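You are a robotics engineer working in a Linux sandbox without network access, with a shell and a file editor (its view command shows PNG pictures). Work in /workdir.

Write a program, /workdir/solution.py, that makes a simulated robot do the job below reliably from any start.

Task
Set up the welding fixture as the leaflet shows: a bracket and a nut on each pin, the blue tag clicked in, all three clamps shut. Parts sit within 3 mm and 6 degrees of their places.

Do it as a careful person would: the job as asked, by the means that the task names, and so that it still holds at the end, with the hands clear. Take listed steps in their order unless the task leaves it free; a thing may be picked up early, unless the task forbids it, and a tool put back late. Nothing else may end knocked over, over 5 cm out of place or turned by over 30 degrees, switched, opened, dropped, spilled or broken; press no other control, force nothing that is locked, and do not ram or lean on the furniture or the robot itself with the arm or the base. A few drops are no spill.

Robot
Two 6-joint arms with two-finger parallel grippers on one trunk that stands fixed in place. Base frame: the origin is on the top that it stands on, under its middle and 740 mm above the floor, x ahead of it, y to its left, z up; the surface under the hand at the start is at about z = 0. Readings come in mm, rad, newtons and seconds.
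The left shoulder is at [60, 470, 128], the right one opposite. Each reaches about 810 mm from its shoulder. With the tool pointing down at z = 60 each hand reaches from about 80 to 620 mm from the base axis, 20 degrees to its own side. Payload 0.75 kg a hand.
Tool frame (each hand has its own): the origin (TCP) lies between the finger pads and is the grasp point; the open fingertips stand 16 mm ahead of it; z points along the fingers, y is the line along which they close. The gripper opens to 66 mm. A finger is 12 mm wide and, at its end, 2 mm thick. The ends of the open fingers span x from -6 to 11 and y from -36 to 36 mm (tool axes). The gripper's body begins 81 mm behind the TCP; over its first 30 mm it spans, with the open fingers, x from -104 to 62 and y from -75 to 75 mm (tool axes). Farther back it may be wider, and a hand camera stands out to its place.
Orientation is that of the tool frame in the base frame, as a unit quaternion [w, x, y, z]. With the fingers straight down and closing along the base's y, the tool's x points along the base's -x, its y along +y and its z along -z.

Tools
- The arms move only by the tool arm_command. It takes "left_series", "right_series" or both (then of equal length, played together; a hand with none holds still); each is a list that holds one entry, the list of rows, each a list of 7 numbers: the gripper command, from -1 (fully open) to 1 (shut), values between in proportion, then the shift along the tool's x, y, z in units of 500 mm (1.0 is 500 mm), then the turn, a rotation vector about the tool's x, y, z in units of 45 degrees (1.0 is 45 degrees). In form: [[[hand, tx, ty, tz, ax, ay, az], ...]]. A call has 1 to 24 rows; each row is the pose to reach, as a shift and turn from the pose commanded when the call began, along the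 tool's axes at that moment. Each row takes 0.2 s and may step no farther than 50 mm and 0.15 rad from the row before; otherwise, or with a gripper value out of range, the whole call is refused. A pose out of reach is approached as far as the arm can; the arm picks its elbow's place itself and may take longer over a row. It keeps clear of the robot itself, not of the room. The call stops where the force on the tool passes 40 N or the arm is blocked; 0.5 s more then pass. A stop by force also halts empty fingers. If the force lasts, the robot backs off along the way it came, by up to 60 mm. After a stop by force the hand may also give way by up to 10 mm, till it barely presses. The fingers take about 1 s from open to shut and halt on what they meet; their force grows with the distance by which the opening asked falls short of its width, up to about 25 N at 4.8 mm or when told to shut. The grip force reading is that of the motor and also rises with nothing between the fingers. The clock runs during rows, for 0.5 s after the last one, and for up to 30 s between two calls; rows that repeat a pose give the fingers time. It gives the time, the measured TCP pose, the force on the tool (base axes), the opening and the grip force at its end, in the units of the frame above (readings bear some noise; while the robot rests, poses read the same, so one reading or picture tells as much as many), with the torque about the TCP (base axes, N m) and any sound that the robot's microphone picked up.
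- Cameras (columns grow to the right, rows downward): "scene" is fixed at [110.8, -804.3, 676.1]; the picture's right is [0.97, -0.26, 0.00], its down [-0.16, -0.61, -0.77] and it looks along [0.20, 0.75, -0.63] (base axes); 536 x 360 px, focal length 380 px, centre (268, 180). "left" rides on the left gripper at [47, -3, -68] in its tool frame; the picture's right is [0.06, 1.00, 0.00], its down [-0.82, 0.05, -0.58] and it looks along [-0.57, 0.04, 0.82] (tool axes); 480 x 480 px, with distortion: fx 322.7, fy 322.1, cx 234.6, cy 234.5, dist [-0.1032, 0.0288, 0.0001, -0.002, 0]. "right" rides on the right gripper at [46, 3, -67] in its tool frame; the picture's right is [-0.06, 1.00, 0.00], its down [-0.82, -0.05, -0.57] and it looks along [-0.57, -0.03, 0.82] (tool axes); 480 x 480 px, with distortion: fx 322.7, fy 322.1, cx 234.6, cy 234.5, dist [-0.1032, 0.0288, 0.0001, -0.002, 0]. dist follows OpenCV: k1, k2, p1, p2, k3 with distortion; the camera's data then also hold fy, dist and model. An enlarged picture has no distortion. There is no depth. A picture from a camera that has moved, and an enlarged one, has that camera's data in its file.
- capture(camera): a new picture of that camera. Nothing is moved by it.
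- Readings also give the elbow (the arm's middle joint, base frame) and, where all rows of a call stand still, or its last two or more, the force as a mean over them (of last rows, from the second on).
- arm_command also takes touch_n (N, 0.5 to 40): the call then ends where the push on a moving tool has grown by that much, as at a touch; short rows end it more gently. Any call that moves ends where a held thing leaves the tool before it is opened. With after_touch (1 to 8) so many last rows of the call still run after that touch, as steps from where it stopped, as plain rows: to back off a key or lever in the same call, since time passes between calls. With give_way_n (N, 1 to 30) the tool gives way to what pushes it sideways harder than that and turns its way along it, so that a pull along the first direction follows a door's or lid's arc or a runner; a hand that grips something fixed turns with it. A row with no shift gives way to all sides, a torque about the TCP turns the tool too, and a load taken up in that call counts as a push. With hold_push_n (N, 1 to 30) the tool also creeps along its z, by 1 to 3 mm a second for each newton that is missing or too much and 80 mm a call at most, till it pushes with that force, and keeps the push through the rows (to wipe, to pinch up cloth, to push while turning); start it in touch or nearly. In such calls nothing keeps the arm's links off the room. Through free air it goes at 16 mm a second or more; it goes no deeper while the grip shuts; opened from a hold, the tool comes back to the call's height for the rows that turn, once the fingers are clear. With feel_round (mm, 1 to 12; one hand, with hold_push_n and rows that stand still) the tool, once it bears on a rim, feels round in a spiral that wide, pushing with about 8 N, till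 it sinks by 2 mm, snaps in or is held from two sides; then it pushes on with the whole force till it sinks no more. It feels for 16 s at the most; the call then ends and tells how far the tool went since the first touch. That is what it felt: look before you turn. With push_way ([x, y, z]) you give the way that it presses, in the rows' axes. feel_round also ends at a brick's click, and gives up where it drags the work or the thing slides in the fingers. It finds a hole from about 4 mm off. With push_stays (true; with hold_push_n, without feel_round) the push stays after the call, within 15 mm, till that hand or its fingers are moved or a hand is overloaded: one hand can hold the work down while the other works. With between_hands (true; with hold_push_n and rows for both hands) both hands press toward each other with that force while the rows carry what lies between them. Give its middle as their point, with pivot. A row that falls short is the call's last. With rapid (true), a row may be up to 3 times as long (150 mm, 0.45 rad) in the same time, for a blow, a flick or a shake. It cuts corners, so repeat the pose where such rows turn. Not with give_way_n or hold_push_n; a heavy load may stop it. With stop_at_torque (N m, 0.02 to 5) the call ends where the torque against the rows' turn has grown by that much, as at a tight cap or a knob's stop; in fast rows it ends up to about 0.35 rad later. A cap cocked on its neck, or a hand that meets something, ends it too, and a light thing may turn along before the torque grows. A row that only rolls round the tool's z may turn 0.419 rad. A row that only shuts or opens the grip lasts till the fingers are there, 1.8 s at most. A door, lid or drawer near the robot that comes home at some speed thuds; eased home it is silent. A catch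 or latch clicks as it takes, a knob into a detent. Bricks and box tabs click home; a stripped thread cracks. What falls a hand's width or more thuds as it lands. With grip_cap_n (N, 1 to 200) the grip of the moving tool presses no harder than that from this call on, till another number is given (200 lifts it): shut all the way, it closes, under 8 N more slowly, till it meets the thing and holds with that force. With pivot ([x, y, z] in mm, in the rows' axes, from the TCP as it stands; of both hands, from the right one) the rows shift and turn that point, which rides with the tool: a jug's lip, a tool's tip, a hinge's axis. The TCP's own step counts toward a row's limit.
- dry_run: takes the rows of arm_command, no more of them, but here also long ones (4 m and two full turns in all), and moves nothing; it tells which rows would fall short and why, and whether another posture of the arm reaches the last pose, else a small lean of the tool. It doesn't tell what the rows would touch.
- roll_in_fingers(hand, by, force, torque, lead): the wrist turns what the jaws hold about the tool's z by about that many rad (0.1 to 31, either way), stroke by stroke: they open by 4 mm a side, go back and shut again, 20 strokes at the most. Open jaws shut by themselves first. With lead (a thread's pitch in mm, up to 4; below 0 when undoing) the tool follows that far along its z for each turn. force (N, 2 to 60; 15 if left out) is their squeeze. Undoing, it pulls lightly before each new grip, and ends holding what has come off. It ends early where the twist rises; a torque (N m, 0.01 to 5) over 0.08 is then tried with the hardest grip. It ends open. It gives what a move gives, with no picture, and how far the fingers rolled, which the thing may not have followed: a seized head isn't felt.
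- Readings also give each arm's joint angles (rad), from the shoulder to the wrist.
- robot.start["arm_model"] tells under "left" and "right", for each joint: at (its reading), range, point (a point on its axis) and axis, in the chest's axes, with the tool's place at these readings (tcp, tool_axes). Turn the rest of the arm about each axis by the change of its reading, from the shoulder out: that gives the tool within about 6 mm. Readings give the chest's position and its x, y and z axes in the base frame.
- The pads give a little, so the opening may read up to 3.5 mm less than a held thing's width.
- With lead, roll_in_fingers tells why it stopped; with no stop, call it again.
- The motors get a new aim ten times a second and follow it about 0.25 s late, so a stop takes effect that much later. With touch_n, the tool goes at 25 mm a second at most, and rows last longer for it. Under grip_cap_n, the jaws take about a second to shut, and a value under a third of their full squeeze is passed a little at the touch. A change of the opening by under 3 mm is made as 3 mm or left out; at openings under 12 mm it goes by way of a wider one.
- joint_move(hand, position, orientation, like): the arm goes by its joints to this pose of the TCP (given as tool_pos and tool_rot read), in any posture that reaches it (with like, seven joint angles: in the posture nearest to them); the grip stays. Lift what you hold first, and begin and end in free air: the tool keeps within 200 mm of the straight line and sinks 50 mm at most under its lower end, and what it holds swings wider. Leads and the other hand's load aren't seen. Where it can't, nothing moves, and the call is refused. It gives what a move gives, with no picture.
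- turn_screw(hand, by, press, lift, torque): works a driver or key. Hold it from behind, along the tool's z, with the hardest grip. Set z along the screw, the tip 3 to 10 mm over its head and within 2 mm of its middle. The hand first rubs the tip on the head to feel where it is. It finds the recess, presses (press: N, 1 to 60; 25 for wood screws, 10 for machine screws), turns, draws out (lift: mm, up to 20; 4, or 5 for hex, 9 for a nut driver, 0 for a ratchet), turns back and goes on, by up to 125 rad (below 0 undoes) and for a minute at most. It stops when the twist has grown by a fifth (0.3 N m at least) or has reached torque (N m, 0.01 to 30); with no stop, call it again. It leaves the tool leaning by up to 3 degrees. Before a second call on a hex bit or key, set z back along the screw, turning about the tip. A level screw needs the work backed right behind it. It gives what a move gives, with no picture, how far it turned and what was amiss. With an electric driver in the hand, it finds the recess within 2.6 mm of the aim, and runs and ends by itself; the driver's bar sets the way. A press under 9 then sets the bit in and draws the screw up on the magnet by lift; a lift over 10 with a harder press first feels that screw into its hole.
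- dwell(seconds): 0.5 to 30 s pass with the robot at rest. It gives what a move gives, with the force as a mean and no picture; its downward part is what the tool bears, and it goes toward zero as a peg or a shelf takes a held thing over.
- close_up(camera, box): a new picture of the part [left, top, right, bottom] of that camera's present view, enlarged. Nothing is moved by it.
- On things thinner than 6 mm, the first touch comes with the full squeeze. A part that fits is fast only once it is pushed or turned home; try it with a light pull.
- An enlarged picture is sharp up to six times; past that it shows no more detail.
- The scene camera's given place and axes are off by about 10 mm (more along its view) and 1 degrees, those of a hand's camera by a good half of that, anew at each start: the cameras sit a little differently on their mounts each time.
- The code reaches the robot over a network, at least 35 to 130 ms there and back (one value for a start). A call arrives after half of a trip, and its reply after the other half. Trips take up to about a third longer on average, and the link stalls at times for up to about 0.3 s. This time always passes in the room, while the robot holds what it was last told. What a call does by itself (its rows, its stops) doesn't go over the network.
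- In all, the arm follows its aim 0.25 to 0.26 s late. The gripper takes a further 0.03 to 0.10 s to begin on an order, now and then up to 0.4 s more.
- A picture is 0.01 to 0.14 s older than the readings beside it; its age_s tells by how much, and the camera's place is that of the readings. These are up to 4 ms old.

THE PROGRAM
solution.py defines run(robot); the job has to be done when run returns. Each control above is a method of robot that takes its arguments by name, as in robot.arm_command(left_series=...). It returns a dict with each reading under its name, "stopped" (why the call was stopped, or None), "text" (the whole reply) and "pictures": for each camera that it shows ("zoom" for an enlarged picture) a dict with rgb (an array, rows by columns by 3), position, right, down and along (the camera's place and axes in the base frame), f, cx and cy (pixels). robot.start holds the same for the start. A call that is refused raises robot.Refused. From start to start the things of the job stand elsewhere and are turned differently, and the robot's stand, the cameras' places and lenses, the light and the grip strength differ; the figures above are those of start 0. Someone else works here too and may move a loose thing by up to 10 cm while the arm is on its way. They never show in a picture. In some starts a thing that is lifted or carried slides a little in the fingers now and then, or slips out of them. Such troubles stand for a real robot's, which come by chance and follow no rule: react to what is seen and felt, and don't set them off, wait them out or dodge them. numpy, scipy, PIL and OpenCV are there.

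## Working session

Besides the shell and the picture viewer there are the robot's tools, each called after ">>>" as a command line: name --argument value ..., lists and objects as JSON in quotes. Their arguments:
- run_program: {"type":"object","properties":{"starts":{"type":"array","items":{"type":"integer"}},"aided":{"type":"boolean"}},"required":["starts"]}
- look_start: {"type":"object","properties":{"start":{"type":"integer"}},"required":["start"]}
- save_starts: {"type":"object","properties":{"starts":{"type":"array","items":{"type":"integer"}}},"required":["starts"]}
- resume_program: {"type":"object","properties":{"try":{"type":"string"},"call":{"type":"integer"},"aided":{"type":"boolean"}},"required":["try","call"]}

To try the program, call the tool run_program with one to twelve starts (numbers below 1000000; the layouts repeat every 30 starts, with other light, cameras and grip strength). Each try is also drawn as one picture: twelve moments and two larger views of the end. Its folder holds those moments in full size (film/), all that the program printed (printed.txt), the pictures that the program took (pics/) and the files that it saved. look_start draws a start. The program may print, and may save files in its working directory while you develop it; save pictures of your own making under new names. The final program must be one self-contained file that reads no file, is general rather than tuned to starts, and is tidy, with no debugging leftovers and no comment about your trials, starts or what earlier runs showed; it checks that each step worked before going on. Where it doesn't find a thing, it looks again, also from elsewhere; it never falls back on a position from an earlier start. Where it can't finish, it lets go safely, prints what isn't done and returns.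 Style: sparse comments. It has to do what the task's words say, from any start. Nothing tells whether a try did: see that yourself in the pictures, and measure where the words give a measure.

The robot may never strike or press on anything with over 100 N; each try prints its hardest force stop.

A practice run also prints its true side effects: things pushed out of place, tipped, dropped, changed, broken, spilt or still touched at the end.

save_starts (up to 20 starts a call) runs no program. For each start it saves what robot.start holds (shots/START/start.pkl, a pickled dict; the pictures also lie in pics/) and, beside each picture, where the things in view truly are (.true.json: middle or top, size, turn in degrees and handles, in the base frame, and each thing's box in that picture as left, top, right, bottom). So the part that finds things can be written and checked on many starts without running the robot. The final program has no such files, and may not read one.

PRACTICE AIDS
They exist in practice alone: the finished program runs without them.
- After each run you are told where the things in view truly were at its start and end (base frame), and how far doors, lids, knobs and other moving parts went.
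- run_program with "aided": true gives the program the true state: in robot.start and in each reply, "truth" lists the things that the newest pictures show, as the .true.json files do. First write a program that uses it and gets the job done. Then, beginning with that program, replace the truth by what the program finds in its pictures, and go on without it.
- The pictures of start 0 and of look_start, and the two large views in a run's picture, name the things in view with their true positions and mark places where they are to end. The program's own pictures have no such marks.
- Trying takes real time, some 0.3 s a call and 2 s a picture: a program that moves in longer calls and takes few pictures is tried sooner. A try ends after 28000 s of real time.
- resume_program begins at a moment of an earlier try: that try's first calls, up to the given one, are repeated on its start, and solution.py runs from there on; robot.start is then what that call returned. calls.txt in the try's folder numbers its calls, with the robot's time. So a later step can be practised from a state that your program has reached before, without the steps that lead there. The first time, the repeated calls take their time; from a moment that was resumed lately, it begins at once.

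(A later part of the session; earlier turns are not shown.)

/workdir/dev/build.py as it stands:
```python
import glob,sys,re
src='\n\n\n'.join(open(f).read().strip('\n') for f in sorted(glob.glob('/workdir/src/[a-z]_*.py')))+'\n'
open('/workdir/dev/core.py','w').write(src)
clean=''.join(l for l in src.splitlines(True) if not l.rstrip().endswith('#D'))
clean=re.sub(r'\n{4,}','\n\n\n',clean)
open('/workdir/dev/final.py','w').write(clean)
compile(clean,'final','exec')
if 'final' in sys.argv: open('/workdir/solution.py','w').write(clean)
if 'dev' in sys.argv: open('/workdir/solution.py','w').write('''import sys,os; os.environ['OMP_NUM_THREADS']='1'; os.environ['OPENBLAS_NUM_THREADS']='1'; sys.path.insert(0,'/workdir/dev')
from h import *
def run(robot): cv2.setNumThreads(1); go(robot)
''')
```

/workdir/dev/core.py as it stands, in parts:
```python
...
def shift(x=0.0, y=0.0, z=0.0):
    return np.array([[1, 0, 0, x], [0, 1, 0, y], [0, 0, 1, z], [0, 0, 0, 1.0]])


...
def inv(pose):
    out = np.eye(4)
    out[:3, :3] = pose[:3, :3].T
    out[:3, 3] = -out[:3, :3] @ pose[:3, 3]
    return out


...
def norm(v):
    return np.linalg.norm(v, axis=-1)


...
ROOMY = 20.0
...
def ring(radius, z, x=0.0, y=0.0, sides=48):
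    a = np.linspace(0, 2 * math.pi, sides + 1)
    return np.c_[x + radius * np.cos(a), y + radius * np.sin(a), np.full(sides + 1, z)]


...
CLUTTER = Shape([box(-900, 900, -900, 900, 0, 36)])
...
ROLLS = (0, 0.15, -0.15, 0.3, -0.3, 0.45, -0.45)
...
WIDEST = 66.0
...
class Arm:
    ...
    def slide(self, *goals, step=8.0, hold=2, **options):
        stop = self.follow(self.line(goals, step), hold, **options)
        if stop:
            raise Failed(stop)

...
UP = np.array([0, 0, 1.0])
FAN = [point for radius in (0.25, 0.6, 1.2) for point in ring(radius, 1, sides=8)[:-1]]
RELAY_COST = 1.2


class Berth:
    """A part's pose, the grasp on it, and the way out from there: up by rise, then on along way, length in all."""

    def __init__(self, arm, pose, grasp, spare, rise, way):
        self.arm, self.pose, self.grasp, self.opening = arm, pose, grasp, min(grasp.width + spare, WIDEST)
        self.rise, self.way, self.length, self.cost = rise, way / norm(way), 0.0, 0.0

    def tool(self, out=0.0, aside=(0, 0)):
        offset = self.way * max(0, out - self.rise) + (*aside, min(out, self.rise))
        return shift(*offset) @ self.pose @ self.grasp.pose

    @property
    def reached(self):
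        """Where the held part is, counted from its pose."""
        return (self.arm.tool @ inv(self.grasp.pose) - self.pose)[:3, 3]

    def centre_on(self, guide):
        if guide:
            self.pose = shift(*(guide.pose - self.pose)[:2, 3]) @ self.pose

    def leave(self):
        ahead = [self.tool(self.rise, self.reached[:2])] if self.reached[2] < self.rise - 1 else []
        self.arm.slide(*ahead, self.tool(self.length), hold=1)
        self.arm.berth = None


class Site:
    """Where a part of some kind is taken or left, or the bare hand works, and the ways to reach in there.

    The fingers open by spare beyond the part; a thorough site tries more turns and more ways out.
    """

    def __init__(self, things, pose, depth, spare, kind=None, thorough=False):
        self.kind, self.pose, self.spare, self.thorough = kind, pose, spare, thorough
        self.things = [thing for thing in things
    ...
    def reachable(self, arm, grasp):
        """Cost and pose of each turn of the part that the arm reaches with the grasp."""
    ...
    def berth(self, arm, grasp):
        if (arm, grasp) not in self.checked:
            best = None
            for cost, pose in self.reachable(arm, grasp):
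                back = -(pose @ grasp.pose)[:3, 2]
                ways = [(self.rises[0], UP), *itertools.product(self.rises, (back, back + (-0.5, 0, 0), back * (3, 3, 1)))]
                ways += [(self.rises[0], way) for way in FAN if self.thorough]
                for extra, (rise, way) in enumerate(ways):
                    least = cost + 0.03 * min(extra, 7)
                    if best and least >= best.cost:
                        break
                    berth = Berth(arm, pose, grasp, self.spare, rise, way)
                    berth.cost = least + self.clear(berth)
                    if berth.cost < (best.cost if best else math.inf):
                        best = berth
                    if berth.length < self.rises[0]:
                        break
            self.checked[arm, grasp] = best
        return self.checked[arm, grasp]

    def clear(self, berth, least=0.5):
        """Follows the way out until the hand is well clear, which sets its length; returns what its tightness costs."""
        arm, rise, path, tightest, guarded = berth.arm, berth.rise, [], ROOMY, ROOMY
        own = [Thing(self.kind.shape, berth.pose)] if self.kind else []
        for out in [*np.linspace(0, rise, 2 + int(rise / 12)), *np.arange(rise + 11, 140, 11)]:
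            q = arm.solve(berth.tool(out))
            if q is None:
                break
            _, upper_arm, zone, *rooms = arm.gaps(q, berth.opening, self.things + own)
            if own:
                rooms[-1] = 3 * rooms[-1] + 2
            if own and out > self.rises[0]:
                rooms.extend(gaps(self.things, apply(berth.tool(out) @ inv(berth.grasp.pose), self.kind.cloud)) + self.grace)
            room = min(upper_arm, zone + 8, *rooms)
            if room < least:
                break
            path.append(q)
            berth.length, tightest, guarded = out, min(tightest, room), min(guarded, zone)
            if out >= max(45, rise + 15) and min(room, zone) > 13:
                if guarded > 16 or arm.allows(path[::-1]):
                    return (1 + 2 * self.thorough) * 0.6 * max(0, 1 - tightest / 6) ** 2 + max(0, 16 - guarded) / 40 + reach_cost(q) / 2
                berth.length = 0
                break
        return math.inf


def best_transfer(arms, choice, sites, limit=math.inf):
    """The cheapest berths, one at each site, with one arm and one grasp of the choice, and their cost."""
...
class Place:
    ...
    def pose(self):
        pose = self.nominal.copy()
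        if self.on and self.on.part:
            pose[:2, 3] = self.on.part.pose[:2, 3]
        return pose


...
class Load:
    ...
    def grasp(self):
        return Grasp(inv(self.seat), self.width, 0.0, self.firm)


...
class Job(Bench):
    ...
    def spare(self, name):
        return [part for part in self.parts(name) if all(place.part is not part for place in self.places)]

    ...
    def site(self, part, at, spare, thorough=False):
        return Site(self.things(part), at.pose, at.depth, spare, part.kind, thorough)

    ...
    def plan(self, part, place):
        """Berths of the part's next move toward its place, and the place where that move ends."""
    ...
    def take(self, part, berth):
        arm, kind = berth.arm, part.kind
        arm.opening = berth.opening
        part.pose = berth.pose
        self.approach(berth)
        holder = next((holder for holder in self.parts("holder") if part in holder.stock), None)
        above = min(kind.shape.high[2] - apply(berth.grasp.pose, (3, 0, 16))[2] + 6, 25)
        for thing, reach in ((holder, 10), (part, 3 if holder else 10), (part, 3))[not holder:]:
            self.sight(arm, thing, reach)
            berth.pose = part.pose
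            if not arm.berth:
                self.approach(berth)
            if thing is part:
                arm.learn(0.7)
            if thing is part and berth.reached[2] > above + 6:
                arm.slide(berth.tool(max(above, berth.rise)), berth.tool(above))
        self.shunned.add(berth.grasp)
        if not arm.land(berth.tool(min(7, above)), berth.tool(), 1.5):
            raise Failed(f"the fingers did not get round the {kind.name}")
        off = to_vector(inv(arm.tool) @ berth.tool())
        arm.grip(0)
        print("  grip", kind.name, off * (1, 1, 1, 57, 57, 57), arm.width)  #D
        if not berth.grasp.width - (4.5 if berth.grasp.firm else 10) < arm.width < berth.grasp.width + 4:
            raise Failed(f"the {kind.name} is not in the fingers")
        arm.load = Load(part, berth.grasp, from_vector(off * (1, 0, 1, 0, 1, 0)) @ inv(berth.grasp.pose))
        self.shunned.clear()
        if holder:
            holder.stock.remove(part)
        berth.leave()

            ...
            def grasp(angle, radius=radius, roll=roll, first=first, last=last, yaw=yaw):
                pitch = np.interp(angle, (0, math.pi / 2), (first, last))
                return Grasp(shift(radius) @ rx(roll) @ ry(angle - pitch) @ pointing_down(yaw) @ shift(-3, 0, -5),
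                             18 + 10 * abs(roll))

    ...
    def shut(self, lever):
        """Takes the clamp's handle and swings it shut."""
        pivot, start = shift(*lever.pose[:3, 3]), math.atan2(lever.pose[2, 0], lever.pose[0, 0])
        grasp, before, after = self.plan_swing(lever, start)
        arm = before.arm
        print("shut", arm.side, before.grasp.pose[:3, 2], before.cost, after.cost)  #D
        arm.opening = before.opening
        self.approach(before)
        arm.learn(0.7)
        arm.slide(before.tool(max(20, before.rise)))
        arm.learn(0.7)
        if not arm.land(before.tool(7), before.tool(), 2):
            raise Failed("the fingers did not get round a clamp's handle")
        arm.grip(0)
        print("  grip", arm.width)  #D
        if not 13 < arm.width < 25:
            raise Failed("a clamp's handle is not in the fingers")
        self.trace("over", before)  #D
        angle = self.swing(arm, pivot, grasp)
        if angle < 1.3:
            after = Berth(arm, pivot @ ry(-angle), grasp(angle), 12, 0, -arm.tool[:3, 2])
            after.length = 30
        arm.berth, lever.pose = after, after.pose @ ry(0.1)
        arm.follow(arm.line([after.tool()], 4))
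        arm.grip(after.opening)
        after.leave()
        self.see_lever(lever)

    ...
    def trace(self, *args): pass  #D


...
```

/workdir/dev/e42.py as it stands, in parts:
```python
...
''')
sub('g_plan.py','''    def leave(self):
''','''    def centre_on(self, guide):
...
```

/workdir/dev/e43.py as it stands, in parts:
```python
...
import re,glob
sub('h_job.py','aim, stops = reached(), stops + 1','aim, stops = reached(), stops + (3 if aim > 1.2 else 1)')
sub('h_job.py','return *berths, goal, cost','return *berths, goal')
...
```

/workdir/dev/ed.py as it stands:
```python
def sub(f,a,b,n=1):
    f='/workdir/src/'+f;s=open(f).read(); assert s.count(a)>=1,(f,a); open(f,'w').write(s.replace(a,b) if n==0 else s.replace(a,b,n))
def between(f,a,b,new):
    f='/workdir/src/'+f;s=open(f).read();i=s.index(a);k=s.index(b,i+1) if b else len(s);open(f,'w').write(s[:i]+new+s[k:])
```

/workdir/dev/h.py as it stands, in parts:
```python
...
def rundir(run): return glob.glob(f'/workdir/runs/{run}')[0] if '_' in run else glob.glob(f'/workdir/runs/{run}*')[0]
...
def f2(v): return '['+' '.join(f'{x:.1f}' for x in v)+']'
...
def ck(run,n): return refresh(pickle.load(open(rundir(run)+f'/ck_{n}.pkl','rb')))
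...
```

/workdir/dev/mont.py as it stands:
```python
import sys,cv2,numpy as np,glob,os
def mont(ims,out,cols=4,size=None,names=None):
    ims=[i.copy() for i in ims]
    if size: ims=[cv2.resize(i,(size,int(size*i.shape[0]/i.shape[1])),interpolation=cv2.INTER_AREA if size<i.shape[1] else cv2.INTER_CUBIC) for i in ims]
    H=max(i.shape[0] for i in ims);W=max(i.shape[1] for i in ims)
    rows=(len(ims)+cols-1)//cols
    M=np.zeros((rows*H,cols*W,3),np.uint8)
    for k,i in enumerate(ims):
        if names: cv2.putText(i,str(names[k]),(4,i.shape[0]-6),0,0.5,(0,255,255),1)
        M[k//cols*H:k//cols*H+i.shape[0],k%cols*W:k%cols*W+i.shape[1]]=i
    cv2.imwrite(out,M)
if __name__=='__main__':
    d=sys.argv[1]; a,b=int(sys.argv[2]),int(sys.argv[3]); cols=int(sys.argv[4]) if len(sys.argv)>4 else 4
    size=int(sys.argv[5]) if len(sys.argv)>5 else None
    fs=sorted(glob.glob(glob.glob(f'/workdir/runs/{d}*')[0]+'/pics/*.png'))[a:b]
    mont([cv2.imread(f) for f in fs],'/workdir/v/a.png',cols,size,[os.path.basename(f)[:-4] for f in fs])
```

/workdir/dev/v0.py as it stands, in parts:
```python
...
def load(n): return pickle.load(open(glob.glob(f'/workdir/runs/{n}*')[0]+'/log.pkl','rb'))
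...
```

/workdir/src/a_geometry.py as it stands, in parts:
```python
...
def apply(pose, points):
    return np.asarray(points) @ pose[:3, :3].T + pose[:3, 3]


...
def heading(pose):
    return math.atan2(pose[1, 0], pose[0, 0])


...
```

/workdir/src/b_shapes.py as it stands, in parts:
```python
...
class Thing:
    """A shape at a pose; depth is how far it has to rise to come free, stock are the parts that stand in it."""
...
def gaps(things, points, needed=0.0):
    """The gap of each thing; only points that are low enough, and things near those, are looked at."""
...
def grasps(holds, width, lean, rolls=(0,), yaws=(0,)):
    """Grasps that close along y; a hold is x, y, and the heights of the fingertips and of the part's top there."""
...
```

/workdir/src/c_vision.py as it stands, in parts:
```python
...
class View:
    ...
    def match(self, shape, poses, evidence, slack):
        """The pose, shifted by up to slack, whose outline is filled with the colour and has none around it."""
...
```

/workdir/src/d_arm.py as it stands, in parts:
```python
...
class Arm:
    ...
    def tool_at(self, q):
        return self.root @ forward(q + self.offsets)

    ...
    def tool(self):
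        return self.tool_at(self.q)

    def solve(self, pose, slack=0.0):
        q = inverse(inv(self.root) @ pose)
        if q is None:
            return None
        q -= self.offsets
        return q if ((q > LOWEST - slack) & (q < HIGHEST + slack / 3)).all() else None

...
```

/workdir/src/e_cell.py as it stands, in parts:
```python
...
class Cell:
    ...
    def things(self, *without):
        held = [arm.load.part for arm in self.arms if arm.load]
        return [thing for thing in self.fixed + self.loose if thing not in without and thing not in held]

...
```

```bash
cd /workdir/dev; python3 - <<'EOF'
from h import *
ims=[cv2.imread(f'{rundir(r)}/tr_{k:03d}.jpg') for r,k in [('042_start27',6),('042_start27',10),('042_start22',9),('042_start22',10),('042_start22',12),('042_start22',15),('042_start20',52),('042_start20',54)]]
mont(ims,'/workdir/v/a.png',4,400)
EOF
grep -v ckpt ../runs/042_start23/trace.txt | sed -n 48,70p | cut -c1-140; grep -v ckpt ../runs/042_start21/trace.txt | grep -B14 -A22 "slid too far" | cut -c1-140
```

```text
302 trouble: no hand can bring the electrode to its place
304 trouble: no hand can bring the electrode to its place
306 trouble: no hand can bring the electrode to its place
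308 trouble: no hand can bring the electrode to its place
309 trouble: no hand can bring the electrode to its place
310 trouble: no hand can bring the electrode to its place
311 trouble: no hand can bring the electrode to its place
312 trouble: no hand can bring the electrode to its place
313 trouble: no hand can bring the electrode to its place
313 Giving up: no hand can bring the electrode to its place
315 Not done: 2 x electrode into its place, 3 x pin into its place, 3 x block into its place, 3 x bracket into its place, 3 x nut into its p
503   over [-0.2 0.2 25.6]
504   press 5 [0.0 0.0] [-1.3 1.0 -14.2] [5.4 -14.3 -0.9]
505   press 12 [0.7 -0.5] [-0.7 0.3 -17.0] [2.4 -7.0 -0.1]
506   down [0.2 -1.1 -0.1] [0.3 -3.8 7.5]
511 #99 take bracket l [-0.6 2.0 0.3 -0.0 0.0 1.5] 147 0.73 1.00 x1.5
511   proud 1.749268800829166
525 move bracket left True 0.28 9
529 #100 take bracket l [-0.5 0.0 0.1 -0.0 -0.0 -0.8] 160 0.88 0.99 x1.3
532 #101 take bracket l [-0.0 0.1 0.2 -0.0 -0.0 -0.0] 179 0.91 0.99 x1.3
533   land [1.1 -0.7 -1.0] [-1.3 -0.1 4.3]
534   land [0.2 -0.5 -0.4] [-1.3 0.0 4.5]
535   grip bracket [0.3 -0.5 -0.4 -0.2 0.1 0.2] 56.0
539 #102 load bracket l [-7.3 0.4 -14.6 0.1 18.8 -0.0] 180 0.52 1.00 x1.0
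539 #103 under pin l [0.0 -0.0 0.0 0.0 0.0 0.0] 0 0.00 1.00 x1.0
539 trouble: the bracket has slid too far in the fingers
543 #104 load bracket l [1.3 -0.3 0.6 0.2 0.0 -0.2] 177 0.58 1.00 x1.0
543 trouble: there is no place to set the bracket down
546 #105 load bracket l [-0.0 -0.1 0.3 0.1 -0.0 -0.1] 177 0.54 1.00 x1.0
546 trouble: there is no place to set the bracket down
549 #106 load bracket l [0.1 0.2 -0.4 0.1 0.5 0.1] 177 0.55 1.00 x1.0
549 trouble: there is no place to set the bracket down
558 #107 search l []
558 move bracket left False 0.0 0
562 #108 take bracket l [-0.2 1.1 0.3 -0.0 0.0 -1.5] 143 0.85 0.96 x1.5
565 #109 take bracket l [-0.1 -0.1 0.1 -0.0 0.0 -0.0] 144 0.88 0.94 x1.4
566   land [-0.5 0.5 0.3] [0.4 -1.6 3.2]
567   grip bracket [-0.5 0.4 0.3 0.1 -0.3 -0.1] 2.5
571 #110 load bracket l [-2.0 1.1 -1.5 0.5 -0.7 -2.4] 88 0.89 1.00 x1.2
572   over [0.1 0.6 6.0]
573   down [-0.5 2.0 -0.7] [-1.2 6.5 8.5]
578 #111 take bracket l [-2.1 -0.0 -0.1 -0.0 0.0 -1.0] 157 0.82 0.98 x1.5
578   proud 0.7610941452936011
578 move bracket right True 0.03 0
583 #112 take bracket r [-0.7 0.3 -0.2 0.0 0.0 0.3] 189 0.89 1.00 x1.3
586 #113 take bracket r [-0.1 -0.1 0.2 0.0 0.0 0.0] 191 0.88 1.00 x1.2
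587   land [-0.6 -0.8 1.0] [0.3 2.2 3.4]
588   grip bracket [-0.8 -0.6 1.0 0.0 -0.2 0.0] 56.0
```

View /workdir/v/a.png

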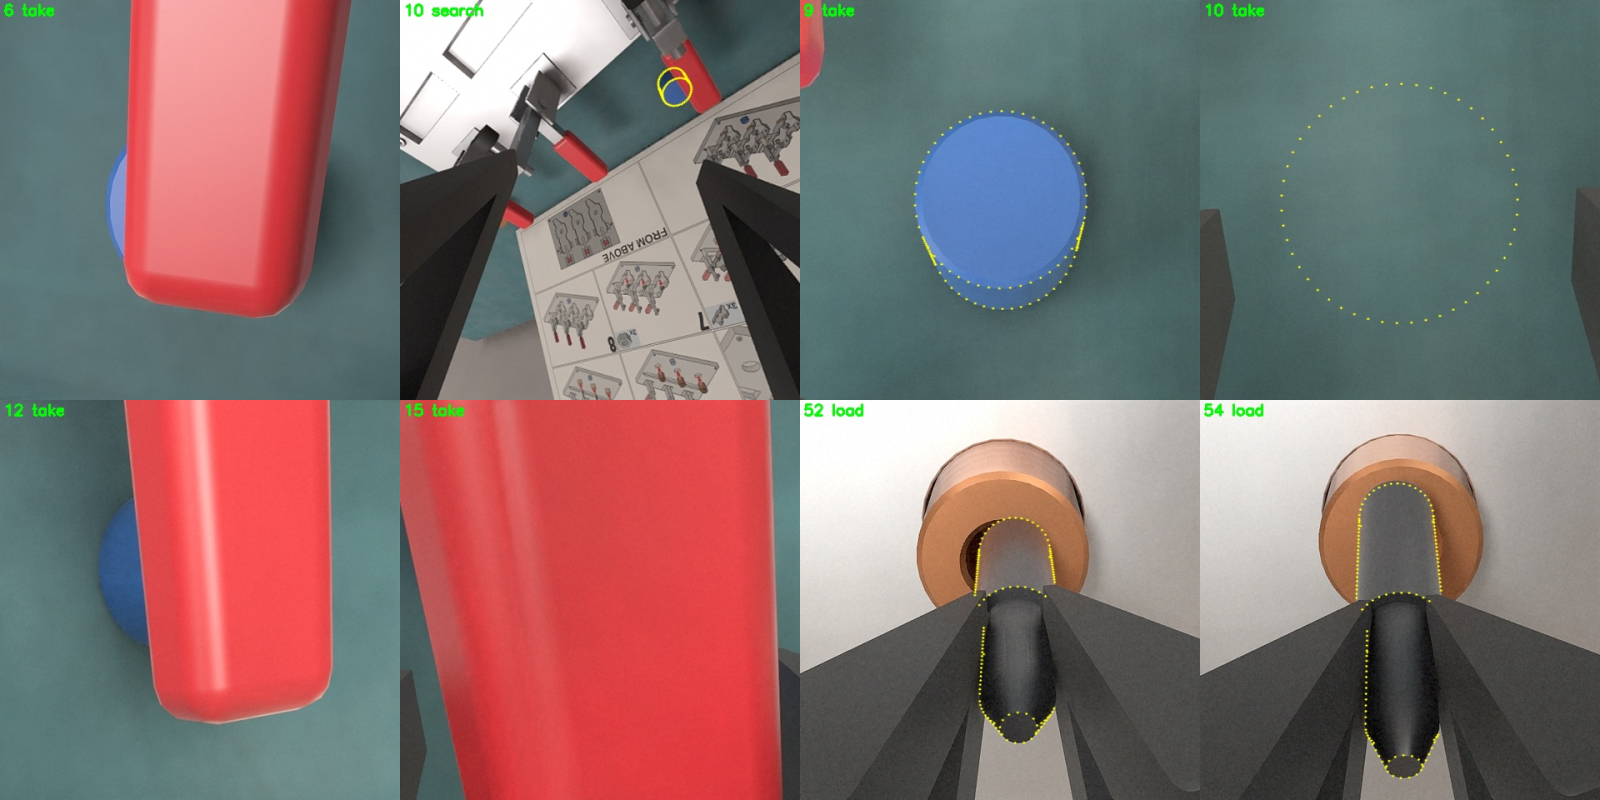

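```bash
cd /workdir/dev; python3 - <<'EOF'
from h import *
for run,ns in (('042_start19',(319,320,321,322,324)),('042_start23',(227,228,229))):
    log=pickle.load(open(rundir(run)+'/log.pkl','rb'))
    for n in ns:
        name,k,r=log[n]
        rows=len(k.get('right_series',[[]])[0])
        print(run,n,name,rows,r.get('stopped'),[l for l in r['text'].splitlines() if 'reach' in l or 'short' in l][:2], r.get('right_tool_pos'), r.get('right_joint angles'))
EOF
```

```text
042_start19 319 arm_command 24 None [] [172.5, -98.2, 766.3] [1.309, -0.108, 0.0, 0.792, -0.173, 0.36, -0.323]
042_start19 320 arm_command 24 None ["right hand out of reach, approached as far as the arm can: row 24 (row 24: the arm would meet the robot's body; short by 33.0 mm and 0.105 rad)"] [-199.0, -23.7, 600.5] [2.173, 0.07, 0.0, 0.85, -0.314, 0.7, 0.241]
042_start19 321 dwell 0 None [] [-198.8, -22.9, 599.6] [2.173, 0.07, 0.0, 0.852, -0.316, 0.7, 0.241]
042_start19 322 dwell 0 None [] [-198.8, -22.9, 598.8] [2.173, 0.07, 0.0, 0.853, -0.316, 0.7, 0.241]
042_start19 324 arm_command 24 None ["right hand out of reach, approached as far as the arm can: row 1 (row 1: the arm would meet the robot's body; short by 14.0 mm and 0.052 rad)"] [-199.0, -22.2, 597.9] [2.173, 0.07, 0.0, 0.855, -0.316, 0.7, 0.241]
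042_start23 227 close_up 0 None [] None None
042_start23 228 arm_command 9 None ["right hand out of reach, approached as far as the arm can: row 6 (row 6: the arm would meet the robot's body; short by 4.0 mm and 0.0 rad)"] [173.6, -373.4, 35.4] [0.878, -0.271, 0.0, 2.597, -0.148, 1.066, -0.41]
042_start23 229 dwell 0 None [] [173.4, -373.7, 35.2] [0.878, -0.271, 0.0, 2.599, -0.148, 1.066, -0.41]
```

View /workdir/runs/042_start23/film.png

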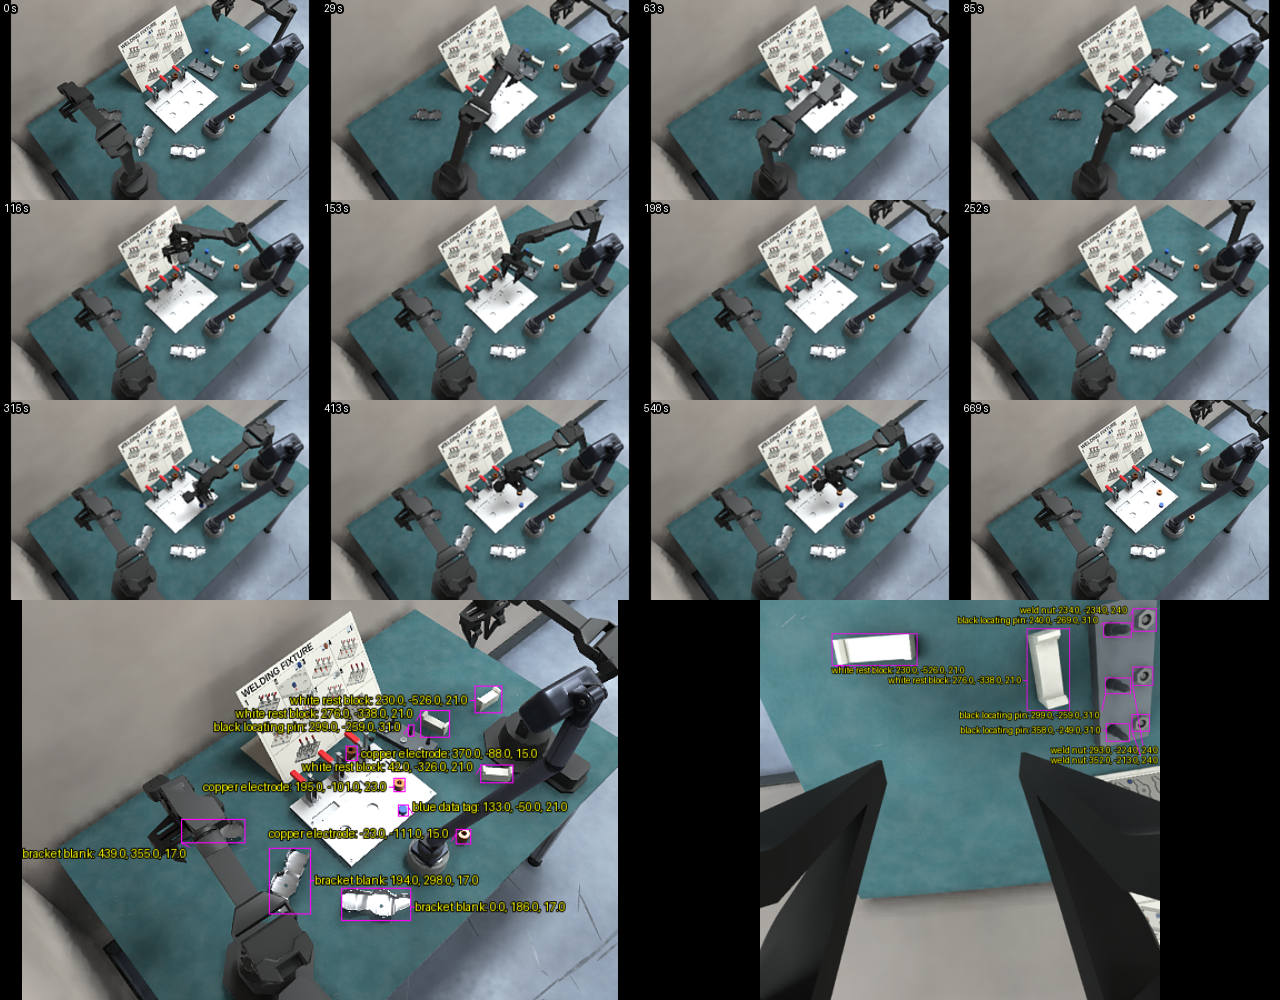

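```bash
cd /workdir/dev; ls ../runs/042_start19/ck_3*; ls ../runs/042_start23/ck_[12]* ../runs/042_start23/ck_30*; cat > off.py <<'EOF'
from h import *
class Fake:
    class Refused(Exception): pass
    n=0
    def dry_run(s,**k): Fake.n+=1; return {'text':'ok'}
def load(run,n):
    j=ck(run,n)
    for a in j.arms: a.robot=Fake()
    for k,v in dict(shunned=set(),reviewed=False).items(): j.__dict__.setdefault(k,v)
    return j
def names(j,things):
    d={id(j.plate):'plate',id(j.leaflet):'leaflet',id(j.mast):'mast'}
    for i,t in enumerate(j.levers): d[id(t)]=f'lever{i}'
    for t in j.feet: d[id(t)]='foot'
    for t in j.walls: d[id(t)]='wall'
    return ['table','own','zone']+[d.get(id(t),t.kind.name if t.kind else 'other') for t in things]
def base(j,p): return apply(inv(j.mast.pose),p)
EOF
python3 - <<'EOF'
from off import *
j=load('042_start19',318)
a=j.arms[0]
empty=[p for p in j.places if not p.part]
part=min(j.spare('block'),key=lambda p:base(j,p.pose[:3,3])[0]);print(base(j,part.pose[:3,3]))
t=time.time();pick,put,goal=j.plan(part,empty[2]);print(time.time()-t,pick.arm.side,pick.rise,pick.way,pick.length)
goal=a.solve(pick.tool(pick.length));print(a.aim,goal)
a.opening=pick.opening
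th=j.things()+[Thing(CLUTTER,np.eye(4))];nm=names(j,th)
for q in np.linspace(a.aim,goal,12):
    g=a.gaps(q,a.opening,th);print(f2(base(j,a.tool_at(q)[:3,3])),nm[g.argmin()],round(g.min()))
EOF
```

```text
../runs/042_start19/ck_310.pkl
../runs/042_start19/ck_318.pkl
../runs/042_start19/ck_323.pkl
../runs/042_start19/ck_325.pkl
../runs/042_start19/ck_327.pkl
../runs/042_start19/ck_329.pkl
../runs/042_start19/ck_331.pkl
../runs/042_start19/ck_333.pkl
../runs/042_start19/ck_335.pkl
../runs/042_start19/ck_337.pkl
../runs/042_start23/ck_103.pkl
../runs/042_start23/ck_127.pkl
../runs/042_start23/ck_130.pkl
../runs/042_start23/ck_146.pkl
../runs/042_start23/ck_158.pkl
../runs/042_start23/ck_165.pkl
../runs/042_start23/ck_231.pkl
../runs/042_start23/ck_295.pkl
../runs/042_start23/ck_302.pkl
../runs/042_start23/ck_304.pkl
../runs/042_start23/ck_306.pkl
../runs/042_start23/ck_308.pkl
../runs/042_start23/ck_309.pkl
[ -21.01 -111.73    0.8 ]
0.20590925216674805 right 3 [0. 0. 1.] 47
[ 1.16  0.41  1.39 -0.03  1.38 -0.13] [ 2.05  0.32  1.76 -0.46  1.4  -0.82]
[251.7 -44.8 114.9] zone 20
[220.4 -41.8 109.2] zone 20
[189.8 -41.2 104.0] zone 20
[160.1 -42.7 99.3] zone 20
[131.5 -46.2 95.0] zone 20
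[104.0 -51.5 91.2] mast -2
[77.7 -58.4 87.7] mast -30
[52.8 -66.7 84.8] mast -29
[29.2 -76.2 82.2] mast -23
[7.0 -86.8 80.0] mast -25
[-14.0 -98.4 78.2] mast -5
[-33.5 -110.7 76.8] mast 16
```

```bash
cd /workdir/dev; python3 - <<'EOF'
from off import *
j=load('042_start23',304)
print([f2(p.pose[:3,3]) for p in j.spare('electrode')], f2(j.errand[0].pose[:3,3]), f2(j.leaflet.pose[:3,3]),heading(j.leaflet.pose))
part=j.errand[0];kind=part.kind
for holds,lean,rolls in (([(0,0,14,30)],.8,ROLLS),([(0,0,20.5,30)],.8,ROLLS),([(0,0,20.5,30)],.8,(0.6,-0.6))):
  for spare in (9,4):
    t=time.time();s=j.site(part,part,spare,True)
    c,b=best_transfer(j.arms,grasps(holds,30,lean,rolls),[s])
    print(holds,spare,round(c,2),b and (b[0].arm.side,f2(b[0].tool()[:3,2]*10),f2(b[0].tool()[:3,1]*10),b[0].rise,f2(b[0].way*10)),round(time.time()-t,1))
# what blocks
s=j.site(part,part,4,True);nm=names(j,s.things)
res=[]
for a in j.arms:
  for g in kind.awkward:
    for c,pose in s.reachable(a,g):
        q=a.solve(pose@g.pose);gp=a.gaps(q,g.width+4,s.things);res.append((gp.min(),nm[gp.argmin()],a.side,f2((pose@g.pose)[:3,2]*10),f2((pose@g.pose)[:3,1]*10)))
res.sort(reverse=True)
for r in res[:8]: print(r)
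EOF
```

```text
['[-217.5 -110.1 -0.1]', '[175.4 -88.1 0.0]'] [175.4 -88.1 0.0] [234.0 -95.0 0.0] 0.05235987755982989
[(0, 0, 14, 30)] 9 inf None 17.6
[(0, 0, 14, 30)] 4 inf None 14.1
[(0, 0, 20.5, 30)] 9 inf None 23.0
[(0, 0, 20.5, 30)] 4 inf None 16.2
[(0, 0, 20.5, 30)] 9 inf None 2.7
[(0, 0, 20.5, 30)] 4 inf None 2.9
(np.float64(3.8800008876402297), 'lever0', 'right', '[-4.3 2.2 -8.7]', '[0.5 -9.6 -2.7]')
(np.float64(3.7292153400590804), 'lever0', 'right', '[-4.8 2.5 -8.4]', '[-0.6 -9.6 -2.6]')
(np.float64(3.6975778209803765), 'lever0', 'right', '[-5.0 2.1 -8.4]', '[0.3 -9.7 -2.6]')
(np.float64(3.5256947625057053), 'lever0', 'right', '[-3.1 2.7 -9.1]', '[-0.0 -9.6 -2.8]')
(np.float64(3.3621818386470848), 'lever0', 'right', '[-4.1 2.6 -8.7]', '[-0.4 -9.6 -2.7]')
(np.float64(2.945358171260673), 'lever0', 'right', '[-1.9 2.7 -9.4]', '[1.2 -9.5 -2.9]')
(np.float64(2.831691634765569), 'lever0', 'right', '[-3.3 2.4 -9.1]', '[0.8 -9.6 -2.8]')
(np.float64(2.3689615834718154), 'lever0', 'right', '[-1.7 2.8 -9.4]', '[0.4 -9.6 -2.9]')
```

```bash
cd /workdir/dev; python3 - <<'EOF'
from off import *
j=load('042_start23',304)
part=j.errand[0];kind=part.kind
s=j.site(part,part,4,True);nm=names(j,s.things)
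res=[]
for a in j.arms:
  for g in grasps([(0,0,20.5,30)],30,.8,(0,.15,-.15,.3,-.3)):
    for c,pose in s.reachable(a,g):
        T=pose@g.pose
        if abs(T[0,1])<.6: continue
        q=a.solve(T);gp=a.gaps(q,g.width+4,s.things);o=np.argsort(gp)[:3];res.append((round(gp.min(),1),[(nm[i],round(gp[i])) for i in o],a.side,f2(T[:3,2]*10),f2(T[:3,1]*10),f2(T[:3,0]*10),f2(q)))
res.sort(reverse=True)
for r in res[:8]: print(*r)
for r in [r for r in res if r[2]=='left'][:5]: print(*r)
EOF
```

```text
1.8 [('lever1', 2), ('lever0', 2), ('other', 5)] left [-2.5 -4.8 -8.4] [-9.6 0.6 2.6] [0.8 -8.7 4.8] [-0.9 1.0 0.7 -0.6 1.2 -2.3]
1.8 [('lever0', 2), ('lever1', 2), ('other', 4)] left [-2.1 -5.0 -8.4] [-9.7 -0.3 2.6] [1.5 -8.6 4.8] [-0.9 0.9 0.8 -0.6 1.1 -2.4]
1.1 [('other', 1), ('lever1', 2), ('lever0', 2)] right [-1.1 -4.9 -8.7] [-9.9 -0.1 1.3] [0.8 -8.7 4.8] [1.0 1.0 0.6 -0.2 1.9 -0.7]
1.1 [('other', 1), ('lever1', 2), ('lever0', 2)] left [-1.1 -4.9 -8.7] [-9.9 -0.1 1.3] [0.8 -8.7 4.8] [-0.9 0.9 0.9 -0.5 1.0 -2.4]
0.4 [('lever0', 0), ('lever1', 3), ('other', 4)] left [-1.7 -5.2 -8.4] [-9.6 -1.1 2.6] [2.3 -8.5 4.8] [-0.9 0.9 0.9 -0.6 1.0 -2.4]
0.1 [('lever0', 0), ('other', 5), ('plate', 8)] right [-2.6 -4.1 -8.7] [-9.6 0.4 2.7] [0.8 -9.1 4.1] [0.9 1.1 0.5 -0.1 2.0 -0.7]
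0.1 [('lever0', 0), ('other', 5), ('plate', 8)] left [-2.6 -4.1 -8.7] [-9.6 0.4 2.7] [0.8 -9.1 4.1] [-0.9 1.1 0.5 -0.5 1.4 -2.4]
-0.4 [('lever1', 0), ('lever0', 2), ('other', 3)] right [-1.5 -4.7 -8.7] [-9.9 0.7 1.3] [-0.0 -8.8 4.8] [1.0 1.1 0.6 -0.2 2.0 -0.7]
1.8 [('lever1', 2), ('lever0', 2), ('other', 5)] left [-2.5 -4.8 -8.4] [-9.6 0.6 2.6] [0.8 -8.7 4.8] [-0.9 1.0 0.7 -0.6 1.2 -2.3]
1.8 [('lever0', 2), ('lever1', 2), ('other', 4)] left [-2.1 -5.0 -8.4] [-9.7 -0.3 2.6] [1.5 -8.6 4.8] [-0.9 0.9 0.8 -0.6 1.1 -2.4]
1.1 [('other', 1), ('lever1', 2), ('lever0', 2)] left [-1.1 -4.9 -8.7] [-9.9 -0.1 1.3] [0.8 -8.7 4.8] [-0.9 0.9 0.9 -0.5 1.0 -2.4]
0.4 [('lever0', 0), ('lever1', 3), ('other', 4)] left [-1.7 -5.2 -8.4] [-9.6 -1.1 2.6] [2.3 -8.5 4.8] [-0.9 0.9 0.9 -0.6 1.0 -2.4]
0.1 [('lever0', 0), ('other', 5), ('plate', 8)] left [-2.6 -4.1 -8.7] [-9.6 0.4 2.7] [0.8 -9.1 4.1] [-0.9 1.1 0.5 -0.5 1.4 -2.4]
```

```bash
cd /workdir/dev; cat > e44.py <<'EOF'
from ed import *
between('g_plan.py','class Berth:','class Site:','''class Berth:
    """A part's pose, the grasp on it, and the way out from there: by the step lead, then on along way, length in all."""

    def __init__(self, arm, pose, grasp, spare, lead, way):
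        self.arm, self.pose, self.grasp, self.opening = arm, pose, grasp, min(grasp.width + spare, WIDEST)
        self.bend, self.lead, self.way = norm(lead), lead / norm(lead), way / norm(way)
        self.length, self.cost = 0.0, 0.0

    def tool(self, out=0.0, aside=(0, 0)):
        offset = self.lead * min(out, self.bend) + self.way * max(0, out - self.bend) + (*aside, 0)
        return shift(*offset) @ self.pose @ self.grasp.pose

    @property
    def reached(self):
        """Where the held part is, counted from its pose."""
        return (self.arm.tool @ inv(self.grasp.pose) - self.pose)[:3, 3]

    def centre_on(self, guide):
        if guide:
            self.pose = shift(*(guide.pose - self.pose)[:2, 3]) @ self.pose

    def leave(self):
        out = self.reached @ self.lead
        ahead = [self.tool(self.bend, (self.reached - out * self.lead)[:2])] if out < self.bend - 1 else []
        self.arm.slide(*ahead, self.tool(self.length), hold=1)
        self.arm.berth = None


''')
sub('g_plan.py','''FAN = [point for radius in (0.25, 0.6, 1.2) for point in ring(radius, 1, sides=8)[:-1]]
''','''FAN = [point for radius in (0.25, 0.6, 1.2) for point in ring(radius, 1, sides=8)[:-1]]
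SIDESTEPS = [point for radius in (20, 36, 54) for point in ring(radius, 3 + radius / 8, sides=12)[:-1]]
''')
sub('g_plan.py','''                ways = [(self.rises[0], UP), *itertools.product(self.rises, (back, back + (-0.5, 0, 0), back * (3, 3, 1)))]
                ways += [(self.rises[0], way) for way in FAN if self.thorough]
                for extra, (rise, way) in enumerate(ways):
''','''                leads = np.outer(self.rises, UP)
                ways = [(leads[0], UP), *itertools.product(leads, (back, back + (-0.5, 0, 0), back * (3, 3, 1)))]
                if self.thorough:
                    ways += [(leads[0], way) for way in FAN] + [(lead, back) for lead in SIDESTEPS]
                for extra, (lead, way) in enumerate(ways):
''')
sub('g_plan.py','berth = Berth(arm, pose, grasp, self.spare, rise, way)','berth = Berth(arm, pose, grasp, self.spare, lead, way)')
sub('g_plan.py','if berth.length < self.rises[0]:','if not extra and berth.length < self.rises[0]:')
between('g_plan.py','        arm, rise, path, tightest','            q = arm.solve(berth.tool(out))','''        arm, bend, path, tightest, guarded = berth.arm, berth.bend, [], ROOMY, ROOMY
        own = [Thing(self.kind.shape, berth.pose)] if self.kind else []
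        for out in [*np.linspace(0, bend, 2 + int(bend / 12)), *np.arange(bend + 11, bend + 135, 11)]:
''')
sub('g_plan.py','if out >= max(45, rise + 15) and','if out >= max(45, bend + 15) and')
sub('h_job.py','''            if thing is part and berth.reached[2] > above + 6:
                arm.slide(berth.tool(max(above, berth.rise)), berth.tool(above))''','''            if thing is part and norm(berth.reached) > above + 10:
                arm.slide(berth.tool(max(above, berth.bend)), berth.tool(above))''')
sub('h_job.py','max(20, before.rise)','max(20, before.bend)')
sub('h_job.py','grasp(angle), 12, 0, -arm.tool[:3, 2])','grasp(angle), 12, UP, -arm.tool[:3, 2])')
EOF
python3 e44.py; python3 build.py; grep -n "rise" core.py | cut -c1-150; python3 - <<'EOF'
from off import *
j=load('042_start23',304)
part=j.errand[0];kind=part.kind
for holds,lean,rolls in (([(0,0,14,30)],.8,ROLLS),([(0,0,20.5,30)],.8,ROLLS)):
  for spare in (9,4):
    t=time.time();s=j.site(part,part,spare,True)
    c,b=best_transfer(j.arms,grasps(holds,30,lean,rolls),[s])
    print(holds,spare,round(c,2),b and (b[0].arm.side,f2(b[0].tool()[:3,2]*10),f2(b[0].tool()[:3,1]*10),f2(b[0].lead*b[0].bend),f2(b[0].way*10),b[0].length),round(time.time()-t,1))
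EOF
```

```text
220:    """A shape at a pose; depth is how far it has to rise to come free, stock are the parts that stand in it."""
1289:        self.rises = [depth + 7] if depth else [3, 28]
1314:                leads = np.outer(self.rises, UP)
1326:                    if not extra and berth.length < self.rises[0]:
1342:            if own and out > self.rises[0]:
[(0, 0, 14, 30)] 9 1.89 ('right', '[-1.5 1.5 -9.8]', '[-0.2 -9.9 -1.5]', '[54.0 0.0 9.8]', '[1.5 -1.5 9.8]', np.float64(98.87314917152104)) 25.4
[(0, 0, 14, 30)] 4 2.18 ('right', '[-1.4 3.0 -9.4]', '[-0.4 -9.6 -2.9]', '[54.0 0.0 9.8]', '[1.4 -3.0 9.4]', np.float64(98.87314917152104)) 17.9
[(0, 0, 20.5, 30)] 9 1.89 ('right', '[-1.5 1.5 -9.8]', '[-0.2 -9.9 -1.5]', '[54.0 0.0 9.8]', '[1.5 -1.5 9.8]', np.float64(87.87314917152104)) 33.9
[(0, 0, 20.5, 30)] 4 2.07 ('right', '[-3.3 2.4 -9.1]', '[0.8 -9.6 -2.8]', '[36.0 0.0 7.5]', '[3.3 -2.4 9.1]', np.float64(113.77295201639379)) 22.2
```

```bash
cd /workdir/dev; python3 - <<'EOF'
from off import *
j=load('042_start20',480)
a=j.active;print(a.side,'aim',a.aim,'q-aim mrad',(a.q-a.aim)*1000,'bias',a.bias*1000,'lean',a.lean)
log=pickle.load(open(rundir('042_start20')+'/log.pkl','rb'))
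for n in range(473,491):
    name,k,r=log[n]
    print(n,name,len(k.get('right_series',[[]])[0]),r.get('right_tool_pos'),r.get('right_mean force',r.get('right_wrist_force')),np.delete(r.get('right_joint angles',[0]*3),2))
EOF
grep -h " over " ../runs/042_*/trace.txt ../runs/041_*/trace.txt | wc -l; python3 - <<'EOF'
import glob,re,numpy as np
D={'tag':9,'electrode':10,'pin':30,'block':10,'bracket':23,'nut':20}
e=[]
for f in glob.glob('/workdir/runs/04[12]_*/trace.txt'):
    k=None
    for l in open(f):
        m=re.match(r'\d+ move (\w+) \w+ (\w+)',l)
        if m: k=m[1];fin=m[2]=='True'
        m=re.match(r'\d+ +over \[(.*)\]',l)
        if m and fin:
            v=np.array(m[1].split(),float);v[2]-=D[k]+7;e.append(v)
e=np.array(e);print(len(e));print(np.percentile(e,[0,1,5,25,50,75,95,99,100],axis=0).round(1))
EOF
```

```text
right aim [ 1.11  0.66  1.05 -0.01  1.44  0.09] q-aim mrad [ 4.23  6.7   7.15  0.61 -3.78  2.92] bias [ 1.33 -6.25 10.96  0.55 -5.38  0.08] lean [-0.85  1.    1.    1.   -1.   -0.92]
473 arm_command 2 [311.7, -246.9, 51.2] [-1.44, -1.47, 3.2] [ 0.73  0.1   2.07 -0.01  0.97 -0.05]
474 arm_command 8 [312.8, -245.5, 101.5] [0.2, 0.3, -5.5] [ 0.73  0.02  1.98 -0.01  1.15 -0.05]
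475 arm_command 16 [296.0, 4.6, 111.3] [-5.8, -12.71, -3.13] [ 1.11  0.66  0.96 -0.01  1.52  0.1 ]
476 dwell 0 [296.0, 4.8, 111.4] [-5.82, -12.52, -3.24] [ 1.11  0.66  0.96 -0.01  1.52  0.1 ]
477 close_up 0 None None [0 0]
478 arm_command 5 [293.3, 1.3, 84.8] [2.08, 5.7, 2.72] [ 1.11  0.66  1.05 -0.01  1.44  0.09]
479 dwell 0 [293.3, 1.1, 84.5] [2.22, 4.81, 2.25] [ 1.11  0.66  1.05 -0.01  1.44  0.09]
480 close_up 0 None None [0 0]
481 arm_command 6 [295.6, 3.1, 82.4] [3.65, 7.28, 10.99] [ 1.11  0.66  1.07 -0.    1.41  0.09]
482 arm_command 3 [294.9, 2.5, 90.4] [-0.2, -0.7, -5.5] [ 1.11  0.66  1.04 -0.    1.45  0.09]
483 arm_command 6 [296.0, 2.9, 81.9] [4.91, 9.55, 13.56] [ 1.11  0.66  1.07 -0.01  1.4   0.09]
484 arm_command 3 [294.9, 0.7, 91.0] [-0.3, 0.2, -4.2] [ 1.11  0.65  1.05 -0.01  1.44  0.09]
485 arm_command 6 [296.5, 2.5, 81.4] [3.56, 8.27, 12.34] [ 1.11  0.66  1.07 -0.    1.4   0.09]
486 arm_command 3 [296.3, -0.4, 90.8] [-0.4, 0.1, -5.9] [ 1.1   0.65  1.06 -0.    1.44  0.08]
487 arm_command 6 [296.7, -0.2, 82.1] [2.29, 5.03, 11.22] [ 1.1   0.65  1.08 -0.    1.4   0.08]
488 arm_command 4 [296.1, 0.6, 89.5] [-5.83, -12.24, -2.04] [ 1.11  0.66  1.05 -0.01  1.44  0.09]
489 dwell 0 [296.1, 0.8, 89.6] [-5.41, -11.58, -2.01] [ 1.11  0.66  1.05 -0.01  1.44  0.09]
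490 close_up 0 None None [0 0]
365
332
[[-3.8 -2.2 -8.3]
 [-2.4 -2.  -7. ]
 [-1.7 -1.5 -3.2]
 [-0.8 -0.7 -1. ]
 [-0.1  0.  -0.1]
 [ 0.5  0.6  0.6]
 [ 1.2  1.5  2.1]
 [ 1.6  2.1  3.7]
 [ 4.   2.8  5.4]]
```

```bash
cd /workdir/runs; grep -H "left the tool" */trace.txt */printed.txt 2>/dev/null | grep -v printed | cut -c1-160; echo; grep -Hc "not where it was" 04[012]*/trace.txt | grep -v ":0" | wc -l; ls -d 04[012]* | wc -l; python3 - <<'EOF'
import glob,re,numpy as np
for f in sorted(glob.glob('/workdir/runs/04[012]_*/trace.txt')):
    prev=''
    for l in open(f):
        m=re.match(r'(\d+) #\d+ load (\w+) \w \[(.*?)\]',l)
        if m:
            v=np.array(m[3].split(),float)
            if np.linalg.norm(v[:3])>3 or np.linalg.norm(v[3:])>3: print(f.split('/')[3],m[1],m[2],v,'after',prev.split()[1:3])
        if not re.match(r'\d+ (ckpt|#\d+ under)',l): prev=l
EOF
```

```text
039_start1/trace.txt:310 trouble: stopped in row 11 (right hand): the held thing left the tool; the commanded pose is now the measured one
040_start1/trace.txt:467 trouble: stopped in row 5 (left hand): the held thing left the tool; the commanded pose is now the measured one
040_start4/trace.txt:421 trouble: stopped in row 6 (right hand): the held thing left the tool; the commanded pose is now the measured one
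041_start15/trace.txt:435 trouble: stopped in row 7 (right hand): the held thing left the tool; the commanded pose is now the measured one
041_start8/trace.txt:290 trouble: stopped in row 8 (right hand): the held thing left the tool; the commanded pose is now the measured one

15
30
040_start1 499 bracket [ 2.7 -1.  -5.   0.   2.1 -1.6] after ['grip', 'bracket']
040_start1 536 bracket [ 0.9 -1.  -3.9  0.   1.7 -1.3] after ['grip', 'bracket']
040_start4 157 electrode [ 2.2  0.6  1.   0.4 -4.1 -0. ] after ['press', '5']
041_start10 357 block [ 1.9  0.1 -5.2  0.2 -4.6  0.1] after ['grip', 'block']
041_start13 420 block [-1.6  0.8  4.4 -0.1  4.7  0. ] after ['down', '[0.3']
041_start13 536 bracket [ 0.6 -0.6  3.   0.  -0.2 -0.7] after ['grip', 'bracket']
041_start15 415 block [-3.1 -0.3 -3.1  0.1 -0.4  0.7] after ['grip', 'block']
041_start15 536 block [-0.   0.2 -5.4  0.1 -2.6  0.9] after ['grip', 'block']
041_start16 597 bracket [ 5.2 -1.  -3.3  0.1 -3.8 -2.7] after ['grip', 'bracket']
041_start6 526 bracket [ 4.3 -1.7 -2.2 -1.  -0.3 -5.5] after ['grip', 'bracket']
041_start6 575 nut [-1.2  0.4 -3.2  0.   2.   0. ] after ['grip', 'nut']
041_start8 609 block [ 0.8 -0.1 -5.1  0.  -2.2  0.5] after ['grip', 'block']
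041_start9 418 block [-1.8  0.6  3.8  0.2  4.4  0.3] after ['down', '[0.2']
041_start9 431 block [-1.8  0.3  2.1  0.1  5.5 -0. ] after ['press', '5']
042_start18 422 bracket [ 0.1 -0.9 -3.3 -0.5 -0.2 -0.1] after ['grip', 'bracket']
042_start20 490 pin [-8.6  0.2  3.   0.1 13.2  0.1] after ['press', '5']
042_start21 148 tag [-0.4 -2.8 -2.6 -4.7 -0.4  2.2] after ['grip', 'tag']
042_start21 417 block [ 0.1  0.1 -4.   0.1 -1.5  0.1] after ['grip', 'block']
042_start21 539 bracket [ -7.3   0.4 -14.6   0.1  18.8  -0. ] after ['grip', 'bracket']
042_start22 193 tag [ -3.7  -9.3  -4.1 -21.7  12.2  -6.1] after ['grip', 'tag']
042_start22 300 electrode [ 1.2  0.5  2.8  0.1 -0.6 -0. ] after ['grip', 'electrode']
042_start22 430 block [ 2.4  0.4 -4.  -0.  -3.8  0.6] after ['grip', 'block']
042_start22 440 block [-1.  -0.   0.9  0.   3.3  0.1] after ['down', '[1.2']
042_start25 625 bracket [ 3.6 -2.2 -0.1 -1.9 -0.1 -5.1] after ['grip', 'bracket']
042_start26 687 bracket [ 1.4 -0.7 -3.8 -0.1  2.7 -2. ] after ['grip', 'bracket']
042_start28 588 bracket [ 0.4 -0.2 -3.5  0.  -0.1  0.4] after ['#96', 'load']
```

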